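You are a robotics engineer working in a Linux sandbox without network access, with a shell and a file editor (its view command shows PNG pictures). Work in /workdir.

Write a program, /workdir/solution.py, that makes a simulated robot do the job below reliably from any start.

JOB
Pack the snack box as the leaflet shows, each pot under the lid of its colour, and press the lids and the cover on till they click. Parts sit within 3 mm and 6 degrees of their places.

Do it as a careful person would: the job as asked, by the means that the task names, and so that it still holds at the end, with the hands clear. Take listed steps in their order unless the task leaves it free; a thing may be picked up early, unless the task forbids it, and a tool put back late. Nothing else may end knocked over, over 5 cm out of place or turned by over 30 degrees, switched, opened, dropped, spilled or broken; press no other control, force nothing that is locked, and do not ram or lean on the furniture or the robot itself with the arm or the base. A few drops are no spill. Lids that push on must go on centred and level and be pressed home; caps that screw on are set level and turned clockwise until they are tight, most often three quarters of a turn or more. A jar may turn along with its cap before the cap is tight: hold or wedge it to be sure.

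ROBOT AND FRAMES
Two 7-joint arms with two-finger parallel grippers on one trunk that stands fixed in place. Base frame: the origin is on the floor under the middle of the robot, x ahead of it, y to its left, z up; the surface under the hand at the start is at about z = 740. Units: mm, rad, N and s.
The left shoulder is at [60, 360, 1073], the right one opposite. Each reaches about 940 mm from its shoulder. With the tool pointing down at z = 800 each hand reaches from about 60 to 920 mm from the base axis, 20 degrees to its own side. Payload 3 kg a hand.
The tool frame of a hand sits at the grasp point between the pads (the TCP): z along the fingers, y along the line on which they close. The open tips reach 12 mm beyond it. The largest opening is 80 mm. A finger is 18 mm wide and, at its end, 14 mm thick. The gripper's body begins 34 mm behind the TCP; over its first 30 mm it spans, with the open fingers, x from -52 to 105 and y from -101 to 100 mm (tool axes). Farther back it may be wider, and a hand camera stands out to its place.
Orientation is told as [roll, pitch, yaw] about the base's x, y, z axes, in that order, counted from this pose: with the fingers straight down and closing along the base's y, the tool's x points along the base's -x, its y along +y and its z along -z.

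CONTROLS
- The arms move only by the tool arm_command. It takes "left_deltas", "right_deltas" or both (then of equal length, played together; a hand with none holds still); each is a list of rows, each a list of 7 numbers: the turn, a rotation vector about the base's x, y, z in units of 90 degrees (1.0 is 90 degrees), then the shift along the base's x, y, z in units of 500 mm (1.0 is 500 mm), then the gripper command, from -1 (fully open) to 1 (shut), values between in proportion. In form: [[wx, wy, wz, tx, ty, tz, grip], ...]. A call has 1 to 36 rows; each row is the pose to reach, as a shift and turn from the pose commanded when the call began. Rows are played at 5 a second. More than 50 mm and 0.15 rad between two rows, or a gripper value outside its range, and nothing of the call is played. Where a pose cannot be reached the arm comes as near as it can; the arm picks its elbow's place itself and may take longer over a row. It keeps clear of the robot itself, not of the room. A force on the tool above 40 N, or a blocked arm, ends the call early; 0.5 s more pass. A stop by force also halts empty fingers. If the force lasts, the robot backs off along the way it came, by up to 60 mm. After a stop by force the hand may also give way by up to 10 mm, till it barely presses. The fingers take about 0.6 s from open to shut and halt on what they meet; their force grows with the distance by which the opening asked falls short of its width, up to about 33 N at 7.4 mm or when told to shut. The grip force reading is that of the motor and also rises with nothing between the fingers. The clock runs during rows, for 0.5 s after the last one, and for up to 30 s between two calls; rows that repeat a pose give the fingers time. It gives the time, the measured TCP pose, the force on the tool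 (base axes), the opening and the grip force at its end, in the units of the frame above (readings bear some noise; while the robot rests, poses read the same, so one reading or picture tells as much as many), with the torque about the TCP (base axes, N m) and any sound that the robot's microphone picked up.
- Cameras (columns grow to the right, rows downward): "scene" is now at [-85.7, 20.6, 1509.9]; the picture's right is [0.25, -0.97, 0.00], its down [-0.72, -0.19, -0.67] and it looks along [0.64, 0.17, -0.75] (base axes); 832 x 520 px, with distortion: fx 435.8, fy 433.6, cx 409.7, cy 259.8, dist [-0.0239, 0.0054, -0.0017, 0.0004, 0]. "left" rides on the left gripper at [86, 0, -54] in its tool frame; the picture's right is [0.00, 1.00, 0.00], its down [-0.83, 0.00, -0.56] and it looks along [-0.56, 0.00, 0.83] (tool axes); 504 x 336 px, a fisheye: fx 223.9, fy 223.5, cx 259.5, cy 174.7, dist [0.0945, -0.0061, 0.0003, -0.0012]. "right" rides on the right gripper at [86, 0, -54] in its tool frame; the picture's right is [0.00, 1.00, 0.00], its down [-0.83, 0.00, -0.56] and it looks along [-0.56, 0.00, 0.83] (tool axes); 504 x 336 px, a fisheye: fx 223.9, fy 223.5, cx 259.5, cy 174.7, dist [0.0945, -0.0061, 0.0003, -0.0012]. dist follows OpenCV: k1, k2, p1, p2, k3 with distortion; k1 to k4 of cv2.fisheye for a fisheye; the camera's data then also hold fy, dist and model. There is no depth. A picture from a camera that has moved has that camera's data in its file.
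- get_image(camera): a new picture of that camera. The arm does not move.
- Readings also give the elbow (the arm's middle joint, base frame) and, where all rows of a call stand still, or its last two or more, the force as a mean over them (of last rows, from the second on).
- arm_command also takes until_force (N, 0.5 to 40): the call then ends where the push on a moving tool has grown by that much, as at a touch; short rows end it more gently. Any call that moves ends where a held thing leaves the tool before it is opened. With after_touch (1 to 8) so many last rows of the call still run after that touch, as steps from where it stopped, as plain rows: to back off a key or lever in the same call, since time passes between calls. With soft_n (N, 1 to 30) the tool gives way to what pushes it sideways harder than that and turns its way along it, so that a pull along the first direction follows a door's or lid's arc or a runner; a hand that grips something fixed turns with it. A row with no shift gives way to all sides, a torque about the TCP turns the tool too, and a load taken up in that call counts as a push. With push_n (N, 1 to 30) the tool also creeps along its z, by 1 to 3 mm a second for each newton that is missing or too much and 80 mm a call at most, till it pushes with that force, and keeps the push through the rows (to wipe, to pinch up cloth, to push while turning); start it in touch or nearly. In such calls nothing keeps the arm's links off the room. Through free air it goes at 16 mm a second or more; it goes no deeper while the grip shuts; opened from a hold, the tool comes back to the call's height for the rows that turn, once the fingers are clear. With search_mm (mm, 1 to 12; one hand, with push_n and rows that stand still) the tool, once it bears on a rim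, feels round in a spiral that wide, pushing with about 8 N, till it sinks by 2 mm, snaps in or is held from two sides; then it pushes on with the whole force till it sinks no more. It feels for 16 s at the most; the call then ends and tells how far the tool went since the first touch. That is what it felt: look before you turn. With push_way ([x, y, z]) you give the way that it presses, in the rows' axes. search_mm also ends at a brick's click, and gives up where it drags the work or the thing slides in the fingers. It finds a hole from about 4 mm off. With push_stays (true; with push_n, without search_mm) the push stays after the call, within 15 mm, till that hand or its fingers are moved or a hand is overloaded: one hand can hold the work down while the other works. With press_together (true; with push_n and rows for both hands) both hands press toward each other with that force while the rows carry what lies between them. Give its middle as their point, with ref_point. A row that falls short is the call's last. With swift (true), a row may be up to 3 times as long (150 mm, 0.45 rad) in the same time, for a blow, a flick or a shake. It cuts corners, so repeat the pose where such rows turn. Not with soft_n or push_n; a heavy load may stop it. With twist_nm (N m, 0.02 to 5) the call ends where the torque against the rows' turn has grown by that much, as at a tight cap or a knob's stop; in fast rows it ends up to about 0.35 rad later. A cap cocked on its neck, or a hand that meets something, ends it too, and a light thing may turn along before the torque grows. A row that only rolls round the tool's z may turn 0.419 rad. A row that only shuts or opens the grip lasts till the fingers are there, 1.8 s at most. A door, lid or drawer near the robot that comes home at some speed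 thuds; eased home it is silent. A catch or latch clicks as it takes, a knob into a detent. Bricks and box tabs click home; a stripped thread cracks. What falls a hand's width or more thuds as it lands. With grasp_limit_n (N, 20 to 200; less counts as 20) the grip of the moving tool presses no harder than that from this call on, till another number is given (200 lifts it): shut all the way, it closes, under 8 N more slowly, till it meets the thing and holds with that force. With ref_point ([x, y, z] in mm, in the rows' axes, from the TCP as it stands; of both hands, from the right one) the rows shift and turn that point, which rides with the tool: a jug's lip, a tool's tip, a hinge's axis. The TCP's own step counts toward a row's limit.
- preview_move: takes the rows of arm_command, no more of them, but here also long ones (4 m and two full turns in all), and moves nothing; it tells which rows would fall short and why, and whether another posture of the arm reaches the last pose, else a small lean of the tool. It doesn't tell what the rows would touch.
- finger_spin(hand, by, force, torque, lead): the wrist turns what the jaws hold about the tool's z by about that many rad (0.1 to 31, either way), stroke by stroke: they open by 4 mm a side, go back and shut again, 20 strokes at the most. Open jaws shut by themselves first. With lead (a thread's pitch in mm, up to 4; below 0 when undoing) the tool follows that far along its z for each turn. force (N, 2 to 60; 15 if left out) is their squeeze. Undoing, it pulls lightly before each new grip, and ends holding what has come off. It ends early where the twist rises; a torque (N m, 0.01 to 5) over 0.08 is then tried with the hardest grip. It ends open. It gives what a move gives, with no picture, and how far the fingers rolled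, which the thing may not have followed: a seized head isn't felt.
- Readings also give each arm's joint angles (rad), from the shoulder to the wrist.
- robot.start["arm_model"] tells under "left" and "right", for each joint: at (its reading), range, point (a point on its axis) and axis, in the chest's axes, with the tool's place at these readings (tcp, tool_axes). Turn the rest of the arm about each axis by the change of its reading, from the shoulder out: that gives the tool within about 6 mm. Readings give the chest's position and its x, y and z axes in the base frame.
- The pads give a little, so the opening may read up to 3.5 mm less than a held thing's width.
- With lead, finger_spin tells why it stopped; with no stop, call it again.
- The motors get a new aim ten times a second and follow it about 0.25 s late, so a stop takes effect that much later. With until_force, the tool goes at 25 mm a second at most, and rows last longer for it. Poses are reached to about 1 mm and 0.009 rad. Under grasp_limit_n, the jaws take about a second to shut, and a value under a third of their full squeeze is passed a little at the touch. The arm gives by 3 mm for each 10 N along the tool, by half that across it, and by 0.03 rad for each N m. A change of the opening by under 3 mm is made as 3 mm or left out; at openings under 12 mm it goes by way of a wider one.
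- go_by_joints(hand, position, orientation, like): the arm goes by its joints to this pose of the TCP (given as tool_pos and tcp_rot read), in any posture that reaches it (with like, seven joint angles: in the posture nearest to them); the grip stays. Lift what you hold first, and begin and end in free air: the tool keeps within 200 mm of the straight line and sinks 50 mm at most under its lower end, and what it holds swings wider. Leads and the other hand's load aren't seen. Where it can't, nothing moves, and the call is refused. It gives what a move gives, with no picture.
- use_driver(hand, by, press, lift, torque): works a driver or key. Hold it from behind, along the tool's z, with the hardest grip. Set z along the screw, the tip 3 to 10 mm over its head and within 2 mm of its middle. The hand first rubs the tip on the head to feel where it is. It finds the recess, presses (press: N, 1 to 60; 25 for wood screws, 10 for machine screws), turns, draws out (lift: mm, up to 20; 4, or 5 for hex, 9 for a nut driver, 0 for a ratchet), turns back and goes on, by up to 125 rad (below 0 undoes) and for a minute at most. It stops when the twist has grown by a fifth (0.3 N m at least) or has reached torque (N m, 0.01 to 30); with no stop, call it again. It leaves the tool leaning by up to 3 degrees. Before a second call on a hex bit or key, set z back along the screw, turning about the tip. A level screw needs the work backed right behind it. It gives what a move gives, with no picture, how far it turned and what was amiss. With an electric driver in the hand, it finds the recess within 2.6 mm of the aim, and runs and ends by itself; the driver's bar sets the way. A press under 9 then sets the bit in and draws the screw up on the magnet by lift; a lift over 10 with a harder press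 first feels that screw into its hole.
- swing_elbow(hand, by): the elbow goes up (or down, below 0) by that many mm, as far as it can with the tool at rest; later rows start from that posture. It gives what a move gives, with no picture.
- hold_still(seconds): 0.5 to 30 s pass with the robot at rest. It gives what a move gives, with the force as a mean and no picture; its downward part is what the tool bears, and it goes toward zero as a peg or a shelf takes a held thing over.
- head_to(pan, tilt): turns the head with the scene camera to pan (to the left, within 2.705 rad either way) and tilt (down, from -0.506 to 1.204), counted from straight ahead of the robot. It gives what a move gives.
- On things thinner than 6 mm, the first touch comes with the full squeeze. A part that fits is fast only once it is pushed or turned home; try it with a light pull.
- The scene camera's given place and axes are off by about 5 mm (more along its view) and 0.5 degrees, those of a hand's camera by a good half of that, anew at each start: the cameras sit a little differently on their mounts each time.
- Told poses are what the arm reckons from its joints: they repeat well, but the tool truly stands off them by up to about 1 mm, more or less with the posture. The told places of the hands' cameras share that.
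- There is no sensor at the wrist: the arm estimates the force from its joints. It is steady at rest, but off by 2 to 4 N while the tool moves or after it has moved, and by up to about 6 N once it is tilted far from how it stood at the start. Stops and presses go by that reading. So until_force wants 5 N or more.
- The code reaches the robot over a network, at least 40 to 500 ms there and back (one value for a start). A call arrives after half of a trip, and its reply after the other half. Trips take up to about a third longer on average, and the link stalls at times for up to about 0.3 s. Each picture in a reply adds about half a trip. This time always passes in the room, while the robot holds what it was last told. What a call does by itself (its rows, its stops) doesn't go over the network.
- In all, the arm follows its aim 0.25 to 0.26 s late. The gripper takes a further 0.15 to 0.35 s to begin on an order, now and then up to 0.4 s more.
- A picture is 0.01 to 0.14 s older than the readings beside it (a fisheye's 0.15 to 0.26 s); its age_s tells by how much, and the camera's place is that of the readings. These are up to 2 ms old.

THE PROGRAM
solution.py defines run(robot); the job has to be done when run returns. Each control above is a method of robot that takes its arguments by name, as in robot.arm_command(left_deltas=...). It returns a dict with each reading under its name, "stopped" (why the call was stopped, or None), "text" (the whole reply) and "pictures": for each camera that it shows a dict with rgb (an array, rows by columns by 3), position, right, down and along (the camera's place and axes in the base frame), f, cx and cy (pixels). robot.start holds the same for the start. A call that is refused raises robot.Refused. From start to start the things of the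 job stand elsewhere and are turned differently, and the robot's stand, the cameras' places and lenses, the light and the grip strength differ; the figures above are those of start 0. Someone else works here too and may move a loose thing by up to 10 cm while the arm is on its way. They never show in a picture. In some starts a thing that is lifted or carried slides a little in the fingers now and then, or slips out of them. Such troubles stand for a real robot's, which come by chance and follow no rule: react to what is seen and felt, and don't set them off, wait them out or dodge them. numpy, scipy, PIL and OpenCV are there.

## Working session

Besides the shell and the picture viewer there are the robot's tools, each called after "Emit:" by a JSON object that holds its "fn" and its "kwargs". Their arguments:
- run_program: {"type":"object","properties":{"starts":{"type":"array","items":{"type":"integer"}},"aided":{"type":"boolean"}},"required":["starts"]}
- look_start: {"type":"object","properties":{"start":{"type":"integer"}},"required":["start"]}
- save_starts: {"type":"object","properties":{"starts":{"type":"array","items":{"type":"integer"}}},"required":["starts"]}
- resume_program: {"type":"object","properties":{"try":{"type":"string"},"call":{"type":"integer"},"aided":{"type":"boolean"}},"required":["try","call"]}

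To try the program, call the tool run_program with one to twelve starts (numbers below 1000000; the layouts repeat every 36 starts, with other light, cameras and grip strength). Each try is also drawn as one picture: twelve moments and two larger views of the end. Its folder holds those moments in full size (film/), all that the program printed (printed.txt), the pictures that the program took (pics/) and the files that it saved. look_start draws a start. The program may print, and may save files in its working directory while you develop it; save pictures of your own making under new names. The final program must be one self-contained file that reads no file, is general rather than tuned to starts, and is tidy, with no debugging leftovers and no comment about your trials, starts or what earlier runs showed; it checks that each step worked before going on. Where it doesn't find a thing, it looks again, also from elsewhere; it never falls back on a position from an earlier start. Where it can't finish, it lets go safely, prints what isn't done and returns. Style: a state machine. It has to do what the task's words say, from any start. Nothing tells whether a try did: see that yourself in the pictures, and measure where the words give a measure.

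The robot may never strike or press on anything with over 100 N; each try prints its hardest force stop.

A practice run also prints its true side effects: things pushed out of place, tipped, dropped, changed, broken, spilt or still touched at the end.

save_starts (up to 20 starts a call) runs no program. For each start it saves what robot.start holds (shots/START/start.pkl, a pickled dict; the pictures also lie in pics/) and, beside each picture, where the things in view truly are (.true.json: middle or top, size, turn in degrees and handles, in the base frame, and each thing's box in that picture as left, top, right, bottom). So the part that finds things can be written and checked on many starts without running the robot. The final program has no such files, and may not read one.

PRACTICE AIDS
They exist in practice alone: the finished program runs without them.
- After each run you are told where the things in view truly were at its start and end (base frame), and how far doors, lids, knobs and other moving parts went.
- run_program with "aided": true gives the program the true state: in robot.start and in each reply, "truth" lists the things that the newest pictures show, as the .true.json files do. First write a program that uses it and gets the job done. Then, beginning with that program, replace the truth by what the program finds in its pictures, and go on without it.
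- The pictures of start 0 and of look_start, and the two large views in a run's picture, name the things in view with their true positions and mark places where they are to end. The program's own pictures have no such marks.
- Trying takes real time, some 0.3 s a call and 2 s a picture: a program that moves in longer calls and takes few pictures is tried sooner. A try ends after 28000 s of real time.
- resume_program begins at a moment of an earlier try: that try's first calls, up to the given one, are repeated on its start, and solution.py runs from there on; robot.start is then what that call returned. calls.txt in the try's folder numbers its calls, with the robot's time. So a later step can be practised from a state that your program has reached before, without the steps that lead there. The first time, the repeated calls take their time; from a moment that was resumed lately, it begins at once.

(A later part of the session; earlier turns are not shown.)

```bash
cd /workdir && ls -la . src dev && wc -l src/*.py && cat src/a_geom.py src/b_parts.py
```

```text
.:
total 120
drwxr-xr-x  9 agent agent  4096 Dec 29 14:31 .
drwxr-xr-x 22 root  root   4096 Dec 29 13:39 ..
drwxr-xr-x  2 agent agent  4096 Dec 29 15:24 dev
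drwxr-xr-x  2 agent agent  4096 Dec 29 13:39 pics
drwxr-xr-x 32 agent agent  4096 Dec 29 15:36 runs
drwxr-xr-x 38 agent agent  4096 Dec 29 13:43 shots
-rw-r--r--  1 agent agent 83464 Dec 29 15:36 solution.py
drwxr-xr-x  2 agent agent  4096 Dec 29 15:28 src
drwxr-xr-x  3 agent agent  4096 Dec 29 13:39 start0
drwxr-xr-x  2 agent agent  4096 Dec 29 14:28 v

dev:
total 140
drwxr-xr-x 2 agent agent 4096 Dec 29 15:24 .
drwxr-xr-x 9 agent agent 4096 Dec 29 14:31 ..
-rw-r--r-- 1 agent agent 6365 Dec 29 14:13 aid1.py
-rw-r--r-- 1 agent agent 6399 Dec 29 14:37 aid2.py
-rw-r--r-- 1 agent agent 4617 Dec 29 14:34 ba.py
-rw-r--r-- 1 agent agent 2664 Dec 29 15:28 base.py
-rw-r--r-- 1 agent agent  385 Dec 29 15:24 build.py
-rw-r--r-- 1 agent agent 1016 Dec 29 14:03 cal6.npy
-rw-r--r-- 1 agent agent 2730 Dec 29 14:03 cal6.py
-rw-r--r-- 1 agent agent 3104 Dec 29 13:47 cam.py
-rw-r--r-- 1 agent agent 1429 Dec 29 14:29 col.py
-rw-r--r-- 1 agent agent 2655 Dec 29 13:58 core0.py
-rw-r--r-- 1 agent agent 1924 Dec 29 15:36 hooks.py
-rw-r--r-- 1 agent agent  573 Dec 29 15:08 lay.py
-rw-r--r-- 1 agent agent  619 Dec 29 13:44 leaf.py
-rw-r--r-- 1 agent agent 5954 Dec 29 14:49 leaflets.pkl
-rw-r--r-- 1 agent agent 1763 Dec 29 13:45 lib0.py
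-rw-r--r-- 1 agent agent  645 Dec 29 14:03 m6.py
-rw-r--r-- 1 agent agent 1456 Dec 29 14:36 mounts.pkl
-rw-r--r-- 1 agent agent 1262 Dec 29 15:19 plan36.py
-rw-r--r-- 1 agent agent  922 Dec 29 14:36 shapes.json
-rw-r--r-- 1 agent agent 4247 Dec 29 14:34 shapes0.py
-rw-r--r-- 1 agent agent  527 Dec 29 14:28 showlog.py
-rw-r--r-- 1 agent agent  508 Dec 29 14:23 slips.py
-rw-r--r-- 1 agent agent 1082 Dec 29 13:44 stats.py
-rw-r--r-- 1 agent agent 1191 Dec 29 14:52 t.py
-rw-r--r-- 1 agent agent  449 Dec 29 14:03 t2.py
-rw-r--r-- 1 agent agent  633 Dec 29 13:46 tile.py
-rw-r--r-- 1 agent agent 5307 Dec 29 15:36 wrap.py

src:
total 96
drwxr-xr-x 2 agent agent  4096 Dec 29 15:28 .
drwxr-xr-x 9 agent agent  4096 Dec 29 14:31 ..
-rw-r--r-- 1 agent agent  5667 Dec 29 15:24 a_geom.py
-rw-r--r-- 1 agent agent  7442 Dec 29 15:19 b_parts.py
-rw-r--r-- 1 agent agent  8684 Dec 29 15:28 c_view.py
-rw-r--r-- 1 agent agent  6898 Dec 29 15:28 d_fit.py
-rw-r--r-- 1 agent agent  8045 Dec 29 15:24 e_arm.py
-rw-r--r-- 1 agent agent 14619 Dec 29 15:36 f_plan.py
-rw-r--r-- 1 agent agent  6049 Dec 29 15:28 g_find.py
-rw-r--r-- 1 agent agent 18842 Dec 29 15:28 h_job.py
  170 src/a_geom.py
  168 src/b_parts.py
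  171 src/c_view.py
  134 src/d_fit.py
  190 src/e_arm.py
  281 src/f_plan.py
  113 src/g_find.py
  427 src/h_job.py
 1654 total
"""Packs the snack box as its leaflet shows.

Every part is a set of convex solids. Its pose comes from fitting the outline of those solids
to the pictures. A state machine takes the parts in the leaflet's order: find, grasp, carry,
set in, press, check. Units are mm, rad and N; poses are 4 x 4 matrices in the base frame.
"""
import copy
import itertools
from dataclasses import dataclass
from enum import Enum

import cv2
import numpy as np
from scipy.spatial import ConvexHull
from scipy.spatial.transform import Rotation

PI = np.pi
X, Y, Z = np.eye(3)
TABLE = 740.0


# ---------------------------------------------------------------- geometry

def norm(v):
    return np.linalg.norm(v, axis=-1)


def dot(a, b):
    return (a * b).sum(-1)


def unit(v):
    return v / np.maximum(norm(v), 1e-12)[..., None]


def wrap(angle):
    return (angle + PI) % (2 * PI) - PI


def turned(vector):
    return cv2.Rodrigues(np.array(vector, float))[0]


def turn_of(matrix):
    return Rotation.from_matrix(matrix[:3, :3]).as_rotvec()


def pose(place=(0, 0, 0), turn=(0, 0, 0)):
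    result = np.eye(4)
    result[:3, :3], result[:3, 3] = turned(turn), place
    return result


def frame(place, y, z):
    result = np.eye(4)
    result[:3] = np.column_stack([np.cross(y, z), y, z, place])
    return result


def inverse(at):
    result = np.eye(4)
    result[:3, :3], result[:3, 3] = at[:3, :3].T, -at[:3, :3].T @ at[:3, 3]
    return result


def apply(at, points):
    return np.asarray(points, float) @ at[:3, :3].T + at[:3, 3]


def raised(at, height):
    return pose(height * Z) @ at


def nudged(at, shift, turn, pivot):
    """The pose after a turn about the pivot and a shift."""
    return pose(pivot + shift, turn) @ pose(-pivot) @ at


def lean(axis):
    return np.arccos(np.clip(axis[..., 2], -1, 1))


def level(vector):
    return vector * (1, 1, 0)


def heading(vector):
    return np.arctan2(vector[1], vector[0])


def bearing(angle):
    return np.array([np.cos(angle), np.sin(angle), 0.0])


def grid(xs, ys, step, z=0.0):
    return np.stack(np.meshgrid(np.arange(*xs, step), np.arange(*ys, step), z), -1).reshape(-1, 3)


class Solid:
    """The convex hull of some points."""

    def __init__(self, points):
        self.points = np.asarray(points, float)
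        hull = ConvexHull(self.points)
        facet, corner = np.nonzero(hull.neighbors > np.arange(len(hull.simplices))[:, None])
        sides = hull.equations[[facet, hull.neighbors[facet, corner]]]
        ends = hull.simplices[facet[:, None], (corner[:, None] + [1, 2]) % 3]
        bent = dot(sides[0, :, :3], sides[1, :, :3]) < 1 - 1e-7
        self.sides, self.edges = sides[:, bent], ends[bent]
        self.planes = np.unique(hull.equations.round(5), axis=0)
        self.low, self.high = self.points.min(0), self.points.max(0)
        self.middle = self.points.mean(0)
        self.radius = norm(self.points - self.middle).max()

    def gap(self, points):
        """How far each point is outside, at least; negative inside."""
        return (points @ self.planes[:, :3].T + self.planes[:, 3]).max(-1)

    def outline(self, eye, step):
        """Points of the outline seen from the eye, `step` rad apart, and their outward normals."""
        front = self.sides @ np.append(eye, 1) > 0
        a, b = self.points[self.edges[front[0] != front[1]].T] - eye
        arcs = norm(unit(a) - unit(b))
        marks = np.arange(step / 2, arcs.sum(), step)
        edge = np.searchsorted(arcs.cumsum(), marks)
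        share = ((arcs.cumsum()[edge] - marks) / arcs[edge])[:, None]
        points = eye + share * a[edge] + (1 - share) * b[edge]
        normals = unit(np.cross(a[edge], b[edge]))
        return points, normals * np.sign(dot(normals, points - self.middle))[:, None]

    def entry(self, eye, points):
        """Where the ray from the eye (0) through each point (1) enters; inf where it misses."""
        result = np.full(len(points), np.inf)
        near = norm(np.cross(unit(points - eye), self.middle - eye)) < self.radius
        if near.any():
            slope = (points[near] - eye) @ self.planes[:, :3].T + 1e-12
            cross = -(self.planes @ np.append(eye, 1)) / slope
            enter = np.where(slope < 0, cross, 0).max(1)
            leave = np.where(slope > 0, cross, np.inf).min(1)
            result[near] = np.where(np.maximum(enter, 0) < leave, enter, np.inf)
        return result


def block(xs, ys, zs, radius=0.0):
    """Points of a cuboid with rounded edges."""
    ball = unit(np.array([v for v in itertools.product((0, 0.5, 1), repeat=3) if max(v) == 1]))
    corners = []
    for signs in itertools.product((0, 1), repeat=3):
        way = 2 * np.array(signs) - 1
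        corner = np.array([span[s] for span, s in zip((xs, ys, zs), signs)]) - way * radius
        corners.append(corner + way * radius * ball if radius else [corner])
    return np.vstack(corners)


def lathe(*profile, half=(0, 0), at=(0, 0)):
    """Points of rings (radius, z), drawn apart into rounded oblongs by `half`."""
    ways = np.array([bearing(a)[:2] for a in (np.arange(40) + 0.5) * PI / 20])
    return np.vstack([np.column_stack([r * ways + np.sign(ways) * half + at, np.full(40, z)])
                      for r, z in profile])


def solid_gap(points, solids, least=30.0):
    """The least distance, up to `least`, from the points to the (solid, pose) pairs."""
    for solid, at in solids:
        local = apply(inverse(at), points)
        reach = max(least, 0)
        local = local[((local > solid.low - reach) & (local < solid.high + reach)).all(1)]
        if len(local):
            least = min(least, solid.gap(local).min())
    return least


# ---------------------------------------------------------------- the things

def span(half):
    return -half, half


def spins(count):
    return [pose(turn=2 * PI * k / count * Z) for k in range(count)]


def skin(solid, spacing):
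    """Points all over the surface of a solid, about `spacing` apart."""
    axes = [np.linspace(a, b, int((b - a) / spacing + 1.99)) for a, b in zip(solid.low, solid.high)]
    points = np.stack(np.meshgrid(*axes), -1).reshape(-1, 3)
    points = points[np.abs(solid.gap(points)) < 0.7 * spacing]
    for _ in range(3):
        heights = points @ solid.planes[:, :3].T + solid.planes[:, 3]
        points = points - solid.planes[heights.argmax(1), :3] * heights.max(1, keepdims=True)
    return points


class Shape:
    """`solids` make the coloured outline; `bulk` is what stands in the way."""

    def __init__(self, colour, solids, bulk=None):
        self.colour = colour
        self.solids = [Solid(points) for points in solids]
        self.bulk = self.solids if bulk is None else [Solid(points) for points in bulk]
        corners = np.vstack(solids)
        self.middle = (corners.min(0) + corners.max(0)) / 2
        self.radius = norm(corners - self.middle).max()
        self.top = corners[:, 2].max() * Z
        self.corners = np.vstack([solid.points for solid in self.bulk])
        self.skin = np.vstack([skin(solid, 8) for solid in self.bulk])
        inner = np.vstack([s.middle + (skin(s, 6) - s.middle) * np.clip(1 - 5 / (s.high - s.low), 0.2, 0.9)
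                           for s in self.solids])
        marks = [inner[0]]
        while len(marks) < 28:
            marks.append(inner[norm(inner[:, None] - marks).min(1).argmax()])
        self.marks = np.array(marks)


def resting(shape, turn, floor=TABLE):
    """The pose at that turn with its middle over the origin and its lowest point on the floor."""
    at = turn @ pose(-shape.middle)
    return raised(at, floor - apply(at, shape.corners)[:, 2].min())


def box_shape():
    """The box: its x runs toward the cutlery bay."""
    outside = [lathe((3.7, 0), (5.2, 1.5), (5.2, 18.7), (4.7, 19.8), (3.7, 20.2), half=(114.3, 61.2)),
               lathe((4.2, 17), (4.2, 26.2), (3.7, 27.2), (2.7, 27.7), half=(112.5, 59.45))]
    bulk = [block(span(120), span(67), (0, 4))]
    for side in (-1, 1):
        bulk += [block(sorted((113 * side, 117 * side)), span(64), (0, 30)),
                 block(span(117), sorted((60 * side, 64 * side)), (0, 30))]
    bulk += [block((x, x + 4), span(60), (0, 30)) for x in (15, 43)]
    bulk += [block((52, 108), (y - 3, y + 3), (0, 28)) for y in (6, -46)]
    return Shape("teal", outside, bulk)


def divider_shape(colour, half, bridge):
    wings = [block(sorted((2.5 * side, half * side)), span(2.05), (0, 30), 0.5) for side in (-1, 1)]
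    return Shape(colour, wings + [block(span(8), span(2.05), bridge, 0.5)])


def cutlery_shape(colour, *head):
    return Shape(colour, [block((-57, 18), span(7), (0, 12), 3.2), block((16, 24), span(4.5), (5, 8))] + list(head))


def cover_shape():
    """Only the handle has a colour."""
    handle = [block(span(49.9), span(8.75), (60.5, 73), 3.9)]
    handle += [block(sorted((36.6 * side, 47.3 * side)), span(7.5), (44.2, 65)) for side in (-1, 1)]
    return Shape("teal", handle, handle + [block(span(120.5), span(67.5), (0, 44.2))])


@dataclass
class Rest:
    """A way in which a part can lie, its long axis along x, and how it is gripped then."""
    turn: np.ndarray
    pads: float             # height of the middle of the pads
    width: float            # between the pads
    alongs: tuple = (0,)    # where along x it may be gripped, best first


@dataclass(eq=False)
class Kind:
    """How a sort of part is handled. Its long axis is its x, and upright it stands on z = 0."""
    rests: list             # upright first
    twins: list             # turns that leave it the same
    entry: float            # how far above its seat it comes to the mouth
    hover: float            # how far above its seat the aim is taken
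    release: float          # the opening that lets go of it in the box
    round: bool = False
    clicks: bool = False


def bar_rests(upright, on_side, alongs):
    return [Rest(pose(turn=quarters * PI / 2 * X), *grip, alongs)
            for quarters, grip in ((0, upright), (1, on_side), (3, on_side), (2, upright))]


OVER = pose(turn=PI * X)
HALF_TURNS = spins(2) + [raised(spin @ OVER, 46.1) for spin in spins(2)]
DIVIDER = Kind(bar_rests((23, 4), (4, 30), (0, 16, -16, 34, -34, 48, -48)), spins(2), 31, 45, 12)
ICE = Kind(bar_rests((39, 22.5), (14, 46), (0, 20, -20, 42, -42))[:2], HALF_TURNS, 27, 45, 30)
CUTLERY = Kind([Rest(pose(), 11.5, 14, (-16, -24, -6, -34, -46, 8))], spins(1), 8, 40, 18.5)
POT = Kind([Rest(pose(), 41, 54), Rest(OVER, 34, 48), Rest(pose(turn=1.48 * Y), 25, 52, (-9, 9))],
           spins(24), 31, 62, 59, round=True)
LID = Kind([Rest(pose(), 10.5, 55.5), Rest(OVER, 10.5, 55.5)], spins(24), 9, 50, 61, round=True, clicks=True)
COVER = Kind([Rest(pose(), 66, 18)], spins(2), 36, 50, 40, clicks=True)


@dataclass(eq=False)
class Thing:
    name: str
    shape: Shape
    kind: Kind = None
    seat: np.ndarray = None         # its place in the frame of the box
    base: "Thing" = None            # the part that it fits onto
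    at: np.ndarray = None           # where it is, if that is known
    packed: bool = False
    clicked: bool = False
    tumbled: bool = False           # it may lie any way up
    tries: int = 0

    @property
    def middle(self):
        return apply(self.at, self.shape.middle)

    def solids(self):
        return [] if self.at is None else [(solid, self.at) for solid in self.shape.bulk]


def packing_list():
    """The parts in the order of the leaflet."""
    across = PI / 2 * Z
    bowl = lathe((1, 9.1), (0.85, 6.4), (0.4, 3.7)) * (19.9, 11.4, 1) + (36.3, 0, 0)
    tines = [block((34, 56.8), (y - 2.3, y + 2.3), (4.6, 7.6), 0.8) for y in (-8.6, 0, 8.6)]
    white = Thing("white divider", divider_shape("white", 63.5, (0, 15)), DIVIDER, pose((-49, 0, 4)))
    parts = [
        white,
        Thing("yellow divider", divider_shape("yellow", 59.5, (15, 30)), DIVIDER, pose((-49, 0, 4), across), white),
        Thing("ice pack", Shape("blue", [block(span(58.5), span(11.3), (0, 46.1), 5.5)]), ICE,
              pose((31, 0, 4), across)),
        Thing("spoon", cutlery_shape("green", bowl), CUTLERY, pose((64, 0, 28), across)),
        Thing("fork", cutlery_shape("orange", block((22, 38), span(10.9), (4.6, 7.6), 1), *tines), CUTLERY,
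              pose((96, 0, 28), across)),
    ]
    cells = {"red": (-82, 31), "green": (-16, 31), "yellow": (-82, -31), "purple": (-16, -31)}
    cup = [lathe((21, 0), (23, 2), (25.6, 36)), lathe((27, 35), (27, 36.4), (23.5, 44))]
    disc = [lathe((27.6, 0), (27.6, 9.3), (26.8, 10.2))]
    pots = [Thing(f"{colour} pot", Shape(colour, cup), POT, pose((*cell, 4))) for colour, cell in cells.items()]
    lids = [Thing(f"{pot.shape.colour} lid", Shape(pot.shape.colour, disc), LID, raised(pot.seat, 37), pot)
            for pot in pots]
    return parts + pots + lids + [Thing("cover", cover_shape(), COVER, pose((0, 0, 18)))]


def leaflet_shape():
    """The leaflet's board, leaning back toward its x."""
    return Shape("white", [apply(pose(turn=0.43 * Y), block((0, 5), span(215), (0, 310)))])


def drainer_shape():
    return Shape("white", [block(span(50), span(35), (0, 13))])
```

```bash
cd /workdir && cat src/c_view.py src/d_fit.py
```

```text
# ---------------------------------------------------------------- pictures

WOOD = np.array([0.16, -0.36])      # log of red and of blue over green, after white balance
HUES = {                            # middle and half width of the hue in degrees, least saturation
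    "red": (25, 20, 0.24), "orange": (53, 13, 0.31), "yellow": (80, 12, 0.29),
    "green": (143, 32, 0.14), "teal": (198, 15, 0.13), "blue": (232, 18, 0.08),
    "purple": (298, 42, 0.06),
}


def ramp(value):
    return np.clip(value + 0.5, 0, 1)


def likeness(rgb, colour):
    """How well each pixel has that colour, from 0 to 1."""
    total = rgb.sum(-1) + 15
    a = (rgb[..., 0] - rgb[..., 1]) / total
    b = (rgb[..., 0] + rgb[..., 1] - 2 * rgb[..., 2]) / total / 3 ** 0.5
    saturation = np.hypot(a, b)
    if colour == "white":
        return ramp((0.065 - np.hypot(a - 0.015, b - 0.04)) / 0.03) * ramp((total - 170) / 60)
    if colour == "wood":
        return ramp((0.07 - np.hypot(a - 0.065, b - 0.17)) / 0.03)
    hue, width, least = HUES[colour]
    off = np.abs(np.degrees(wrap(np.arctan2(b, a) - np.radians(hue))))
    return ramp((width - off) / 8) * ramp((saturation - least) / 0.06)


def sample(image, pixels):
    flat = pixels.reshape(-1, 2).astype(np.float32)
    padded = np.vstack([flat, np.zeros((-len(flat) % 1024 or 1024, 2), np.float32)])
    values = cv2.remap(image, padded.reshape(-1, 1024, 2), None, cv2.INTER_LINEAR)
    return values.reshape((-1,) + image.shape[2:])[:len(flat)].reshape(pixels.shape[:-1] + image.shape[2:])


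def camera_pose(picture):
    left, _, right = np.linalg.svd(np.column_stack([picture[key] for key in ("right", "down", "along")]))
    return frame(picture["position"], *(left @ right).T[1:])


class View:
    """A picture with its camera. `doubt` is how far off the camera may be (mm, rad);
    `screens` are the posed solids of the robot that hide a part of it."""

    def __init__(self, picture, mount, doubt, gains=None, screens=()):
        self.rgb = picture["rgb"].astype(np.float32)
        self.at = camera_pose(picture) @ mount
        self.tool = None
        self.focal = np.array([picture["f"], picture["fy"]])
        self.centre = np.array([picture["cx"], picture["cy"]])
        self.lens = picture["dist"]
        self.fisheye = picture["model"] == "fisheye"
        self.doubt = np.repeat(doubt, 3)
        self.screens = list(screens)
        self.masks, self.claimed = {}, None
        self.gains = self.balance() if gains is None else gains
        self.rgb *= self.gains

    def balance(self):
        """Gains that give the table top its standard tint."""
        pixels, inside = self.project(grid((380, 800), (-400, 500), 8, TABLE))
        logs = np.log(sample(cv2.blur(self.rgb, (3, 3)), pixels[inside]) + 3)
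        tints = logs[:, [0, 2]] - logs[:, [1]]
        crowd = (norm(tints[::20, None] - tints[::4]) < 0.06).sum(1) * (norm(tints[::20] - WOOD) < 0.3)
        tint = tints[::20][(crowd * np.exp(-3 * tints[::20, 1])).argmax()]
        red, blue = np.exp(WOOD - np.median(tints[norm(tints - tint) < 0.09], axis=0))
        return np.array([red, 1, blue], np.float32)

    def project(self, points, at=None):
        """Pixels of the points, and whether each lies in the picture."""
        x, y, z = np.moveaxis(apply(inverse(self.at if at is None else at), points), -1, 0)
        k = self.lens
        radius = np.hypot(x, y) + 1e-9
        angle = np.arctan2(radius, z)
        if self.fisheye:
            gain = angle * np.polyval([k[3], k[2], k[1], k[0], 1], np.minimum(angle, 1.3) ** 2) / radius
            u, v = gain * x, gain * y
        else:
            a, b = x / np.maximum(z, radius / 3), y / np.maximum(z, radius / 3)
            square = a * a + b * b
            gain = np.polyval([k[4], k[1], k[0], 1], square)
            u = a * gain + 2 * k[2] * a * b + k[3] * (square + 2 * a * a)
            v = b * gain + 2 * k[3] * a * b + k[2] * (square + 2 * b * b)
        pixels = np.stack([u, v], -1) * self.focal + self.centre
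        height, width = self.rgb.shape[:2]
        inside = (pixels > 2).all(-1) & (pixels < [width - 3, height - 3]).all(-1) & (angle < 1.0)
        return pixels, inside

    def mask(self, colour):
        if colour not in self.masks:
            self.masks[colour] = likeness(cv2.GaussianBlur(self.rgb, (0, 0), 0.6), colour).astype(np.float32)
        return self.masks[colour]

    def without(self, things):
        """A copy of this view that tells nothing where those things are."""
        view = copy.copy(self)
        view.claimed = np.zeros(self.rgb.shape[:2], np.uint8)
        for thing in things:
            pixels, inside = self.project(apply(thing.at, thing.shape.skin))
            if inside.any():
                cv2.fillConvexPoly(view.claimed, cv2.convexHull(pixels[inside].round().astype(np.int32)), 1)
        view.claimed = cv2.dilate(view.claimed, np.ones((7, 7), np.uint8))
        return view

    def shows(self, points, colour):
        """The likeness to that colour at each point, and whether the picture tells of that point."""
        pixels, inside = self.project(points)
        if self.claimed is not None:
            inside &= sample(self.claimed, pixels) == 0
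        return sample(self.mask(colour), pixels) * inside, inside

    def hidden(self, points, others, depth=0.985):
        """Whether one of the (solid, pose) pairs is on the ray to each point, within that share of its length."""
        result = np.zeros(len(points), bool)
        for solid, at in others:
            back = inverse(at)
            result |= solid.entry(apply(back, self.at[:3, 3]), apply(back, points)) < depth
        return result

    def in_line(self, others, point, radius):
        """Those of the (solid, pose) pairs that lie near the ray to a point."""
        ray = unit(point - self.at[:3, 3])
        return [(solid, at) for solid, at in others
                if norm(np.cross(ray, apply(at, solid.middle) - point)) < solid.radius + radius]

    def outline(self, shape, at, others, peers, camera):
        """The outline of a shape where neither the robot nor the others hide it and no peers, which have
        its own colour, are behind it: points, outward normals and mm per pixel."""
        eye = apply(inverse(at), camera[:3, 3])
        pixel = 1 / self.focal[0]
        step = np.clip(shape.radius / norm(eye - shape.middle) / 25, 1.5 * pixel, 4 * pixel)
        points, normals = [], []
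        for solid in shape.solids:
            rim, out = solid.outline(eye, step)
            beyond = rim + out * norm(rim - eye)[:, None] * pixel * 1.5
            bare = np.ones(len(rim), bool)
            for other in shape.solids:
                if other is not solid:
                    bare &= np.isinf(other.entry(eye, beyond))
            points.append(rim[bare])
            normals.append(out[bare])
        points, normals = apply(at, np.vstack(points)), np.vstack(normals) @ at[:3, :3].T
        scale = norm(points - camera[:3, 3]) * pixel
        seen = self.project(points, camera)[1]
        for shift in (-2, 2):
            seen[seen] &= ~self.hidden((points + normals * scale[:, None] * shift)[seen], self.screens + others)
        seen[seen] &= ~self.hidden((points + normals * scale[:, None] * 3)[seen], peers, np.inf)
        return points[seen], normals[seen], scale[seen]

    def edges(self, points, normals, scale, colour, reach, camera):
        """Looks along each normal, `reach` pixels either way, for the end of that colour.
        Gives how many pixels out it lies, and whether there is one."""
        steps = np.arange(-reach - 4, reach + 4.1, 0.5)
        pixels, inside = self.project(points[:, None] + (normals * scale[:, None])[:, None] * steps[:, None], camera)
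        like = sample(self.mask(colour), pixels)
        inner = np.maximum(like[:, 1:-15], (like[:, 3:-13] + like[:, 5:-11]) / 2)
        outer = (like[:, 11:-5] + like[:, 14:-2]) / 2
        fall = (inner - outer) * inside[:, 14:-2] * inside[:, 2:-14]
        sharp = like[:, 6:-10] - like[:, 10:-6]
        best = (np.minimum(fall, 0.7) + 0.4 * sharp - 0.25 * np.abs(steps[8:-8]) / reach).argmax(1)
        rows = np.arange(len(points))
        window = best[:, None] + np.arange(1, 16)
        colours = sample(self.rgb, pixels[rows[:, None], window])
        way = unit(colours[:, :5].mean(1) - colours[:, -5:].mean(1))
        slope = dot(colours[:, :-2] - colours[:, 2:], way[:, None]) * np.hanning(19)[3:-3] ** 0.5
        weight = np.maximum(slope - 0.5 * slope.max(1, keepdims=True), 0) + 1e-9
        offset = (weight * steps[window[:, 1:-1]]).sum(1) / weight.sum(1)
        return offset, fall[rows, best] > 0.4


# ---------------------------------------------------------------- finding things

FLAT = (20, 20, 0.3, 0.002, 0.002, 0.4)         # how far a pose may be off: on the table,
ANCHOR = (10, 10, 0.7, 0.003, 0.003, 0.1)       # the box before a camera that is taken as exact,
SEATED = (3, 3, 1, 0.02, 0.02, 0.05)            # in the box,
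FREE = (15, 15, 15, 0.3, 0.3, 0.3)              # anywhere
WIDE, NARROW = (16, 10, 6, 3, 2), (7, 4, 2, 2)  # reach of the edge search, round by round


@dataclass
class Fit:
    at: np.ndarray
    support: float          # the share of the visible outline that the pictures bear out
    count: int              # on so many points
    cameras: list
    mount: np.ndarray

    @property
    def good(self):
        return self.support > 0.5 and self.count >= 15


def fit(shape, guess, views, others, peers, doubt=FLAT, reaches=WIDE, axes=np.eye(3), calibrate=False):
    """Moves the shape, within its doubt along the axes, till its outline lies on the edges in the views.
    Each camera may give within its own doubt, and gloss may make all its edges seem a little in or
    out; with `calibrate` the cameras also share an unknown error of the mount."""
    pivot = apply(guess, shape.middle)
    near = [[view.in_line(pairs, pivot, shape.radius + 15) for pairs in (others, peers)] for view in views]
    spread = np.concatenate([doubt, [3, 3, 7, 0.008, 0.008, 0.008] if calibrate else np.full(6, 1e-6)]
                            + [np.append(view.doubt, 0.4) for view in views])
    state = np.zeros(len(spread))

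    def unpack():
        mount = pose(state[6:9], state[9:12])
        return (nudged(guess, axes @ state[:3], axes @ state[3:6], pivot), mount,
                [view.at @ mount @ pose(own[:3], own[3:6]) for view, own in zip(views, state[12:].reshape(-1, 7))])

    for reach in reaches:
        at, mount, cameras = unpack()
        rows, offsets, count = [np.zeros((0, len(state)))], [np.zeros(0)], 0
        for index, (view, camera) in enumerate(zip(views, cameras)):
            points, normals, scale = view.outline(shape, at, *near[index], camera)
            if len(points) < 5:
                continue
            offset, found = view.edges(points, normals, scale, shape.colour, reach, camera)
            count += len(points)
            row = np.zeros((len(points), len(state)))
            row[:, :6] = np.hstack([normals @ axes, np.cross(points - apply(at, shape.middle), normals) @ axes])
            own = np.hstack([normals @ camera[:3, :3], np.cross(points - camera[:3, 3], normals) @ camera[:3, :3]])
            row[:, 6:12] = row[:, 12 + 7 * index:18 + 7 * index] = -own
            row[:, 18 + 7 * index] = scale
            rows.append((row / scale[:, None])[found])
            offsets.append(offset[found] - state[18 + 7 * index])
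        rows, offsets = np.vstack(rows) * spread, np.concatenate(offsets)
        step = np.zeros(len(state))
        for tolerance in np.geomspace(reach, max(0.7, reach / 5), 5):
            weight = 1 / (1 + ((offsets - rows @ step) / tolerance) ** 2) ** 2 / (1.5 * tolerance) ** 2
            step = np.linalg.solve(rows.T @ (rows * weight[:, None]) + np.eye(len(state)),
                                   rows.T @ (weight * offsets) - state / spread)
        state += step * spread
    at, mount, cameras = unpack()
    return Fit(at, (np.abs(offsets - rows @ step) < 1.1).sum() / max(count, 1), count, cameras, mount)


def agreement(points, views, colour):
    """The mean likeness to that colour over the views that have the points."""
    total, count = np.zeros(points.shape[:-1]), np.zeros(points.shape[:-1])
    for view in views:
        like, inside = view.shows(points, colour)
        total, count = total + like, count + inside
    return total / np.maximum(count + 0.3, 1)


def guesses(shape, starts, spots, views, count):
    """The likeliest of the `starts` poses shifted to the spots: those that lie on their colour."""
    found = []
    for height in {round(apply(start, shape.middle)[2], 1) for start in starts}:
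        middles = spots + height * Z
        like = agreement(middles, views, shape.colour)
        shifts = level(middles)[np.argsort(-like)[:min(400, (like > 0.15).sum())]]
        for start in starts:
            if len(shifts) and round(apply(start, shape.middle)[2], 1) == height:
                scores = agreement(apply(start, shape.marks) + shifts[:, None], views, shape.colour).mean(1)
                for _ in range(4):
                    best = scores.argmax()
                    found.append((scores[best], pose(shifts[best]) @ start))
                    scores[norm(shifts - shifts[best]) < 25] = 0
    kept = []
    for score, at in sorted(found, key=lambda entry: -entry[0]):
        if score > 0.2 and len(kept) < count and not any(alike(shape, at, other) for other in kept):
            kept.append(at)
    return kept


def alike(shape, one, other):
    """Whether two poses are so near each other that a fit from either ends the same."""
    distance = norm(apply(one, shape.marks) - apply(other, shape.marks))
    return distance.max() < 18


def find_leaflet(views):
    """The leaflet's foot is a straight line of its width with paper behind, and table before and beside it."""
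    paper = apply(pose(turn=0.43 * Y), [(0, y, z) for y in np.linspace(-205, 205, 14) for z in (8, 40)])
    table = [(-10, y, 0) for y in np.linspace(-205, 205, 14)]
    table += [(x, y, 0) for x in (-5, 15) for y in (-260, -245, -230, 230, 245, 260)]
    spots = grid((650, 1100), (-350, 550), 11, TABLE)
    spots = spots[agreement(spots + (10, 0, 15), views, "white") * agreement(spots - (15, 0, 0), views, "wood") > 0.05]
    best = 0.3, None
    for yaw in np.arange(-0.7, 0.71, 0.04) if len(spots) else ():
        turn = pose(turn=yaw * Z)
        scores = (agreement(apply(turn, paper) + spots[:, None], views, "white").mean(1)
                  * agreement(apply(turn, table) + spots[:, None], views, "wood").mean(1)) ** 0.5
        if scores.max() > best[0]:
            best = scores.max(), pose(spots[scores.argmax()]) @ turn
    return best[1]


def bay_contrast(at, views):
    """How much the brightness changes along the box where its two cross walls should be."""
    lines = apply(at, np.stack(np.meshgrid(np.arange(8, 55.0), np.arange(-45, 46.0, 5), 29), -1)[:, :, 0])
    total = 0
    for view in views:
        pixels, inside = view.project(lines)
        if inside.all():
            total += np.abs(np.diff(np.median(np.log(sample(view.rgb, pixels).sum(-1) + 10), axis=0))).sum()
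    return total


def closest(views, point, count=4):
    """The views that show that point largest."""
    views = [view for view in views if view.project(point)[1] and not view.hidden(point[None], view.screens)[0]]
    return sorted(views, key=lambda view: norm(view.at[:3, 3] - point) / view.focal[0] * (1 + view.doubt[0] / 5))[:count]
```

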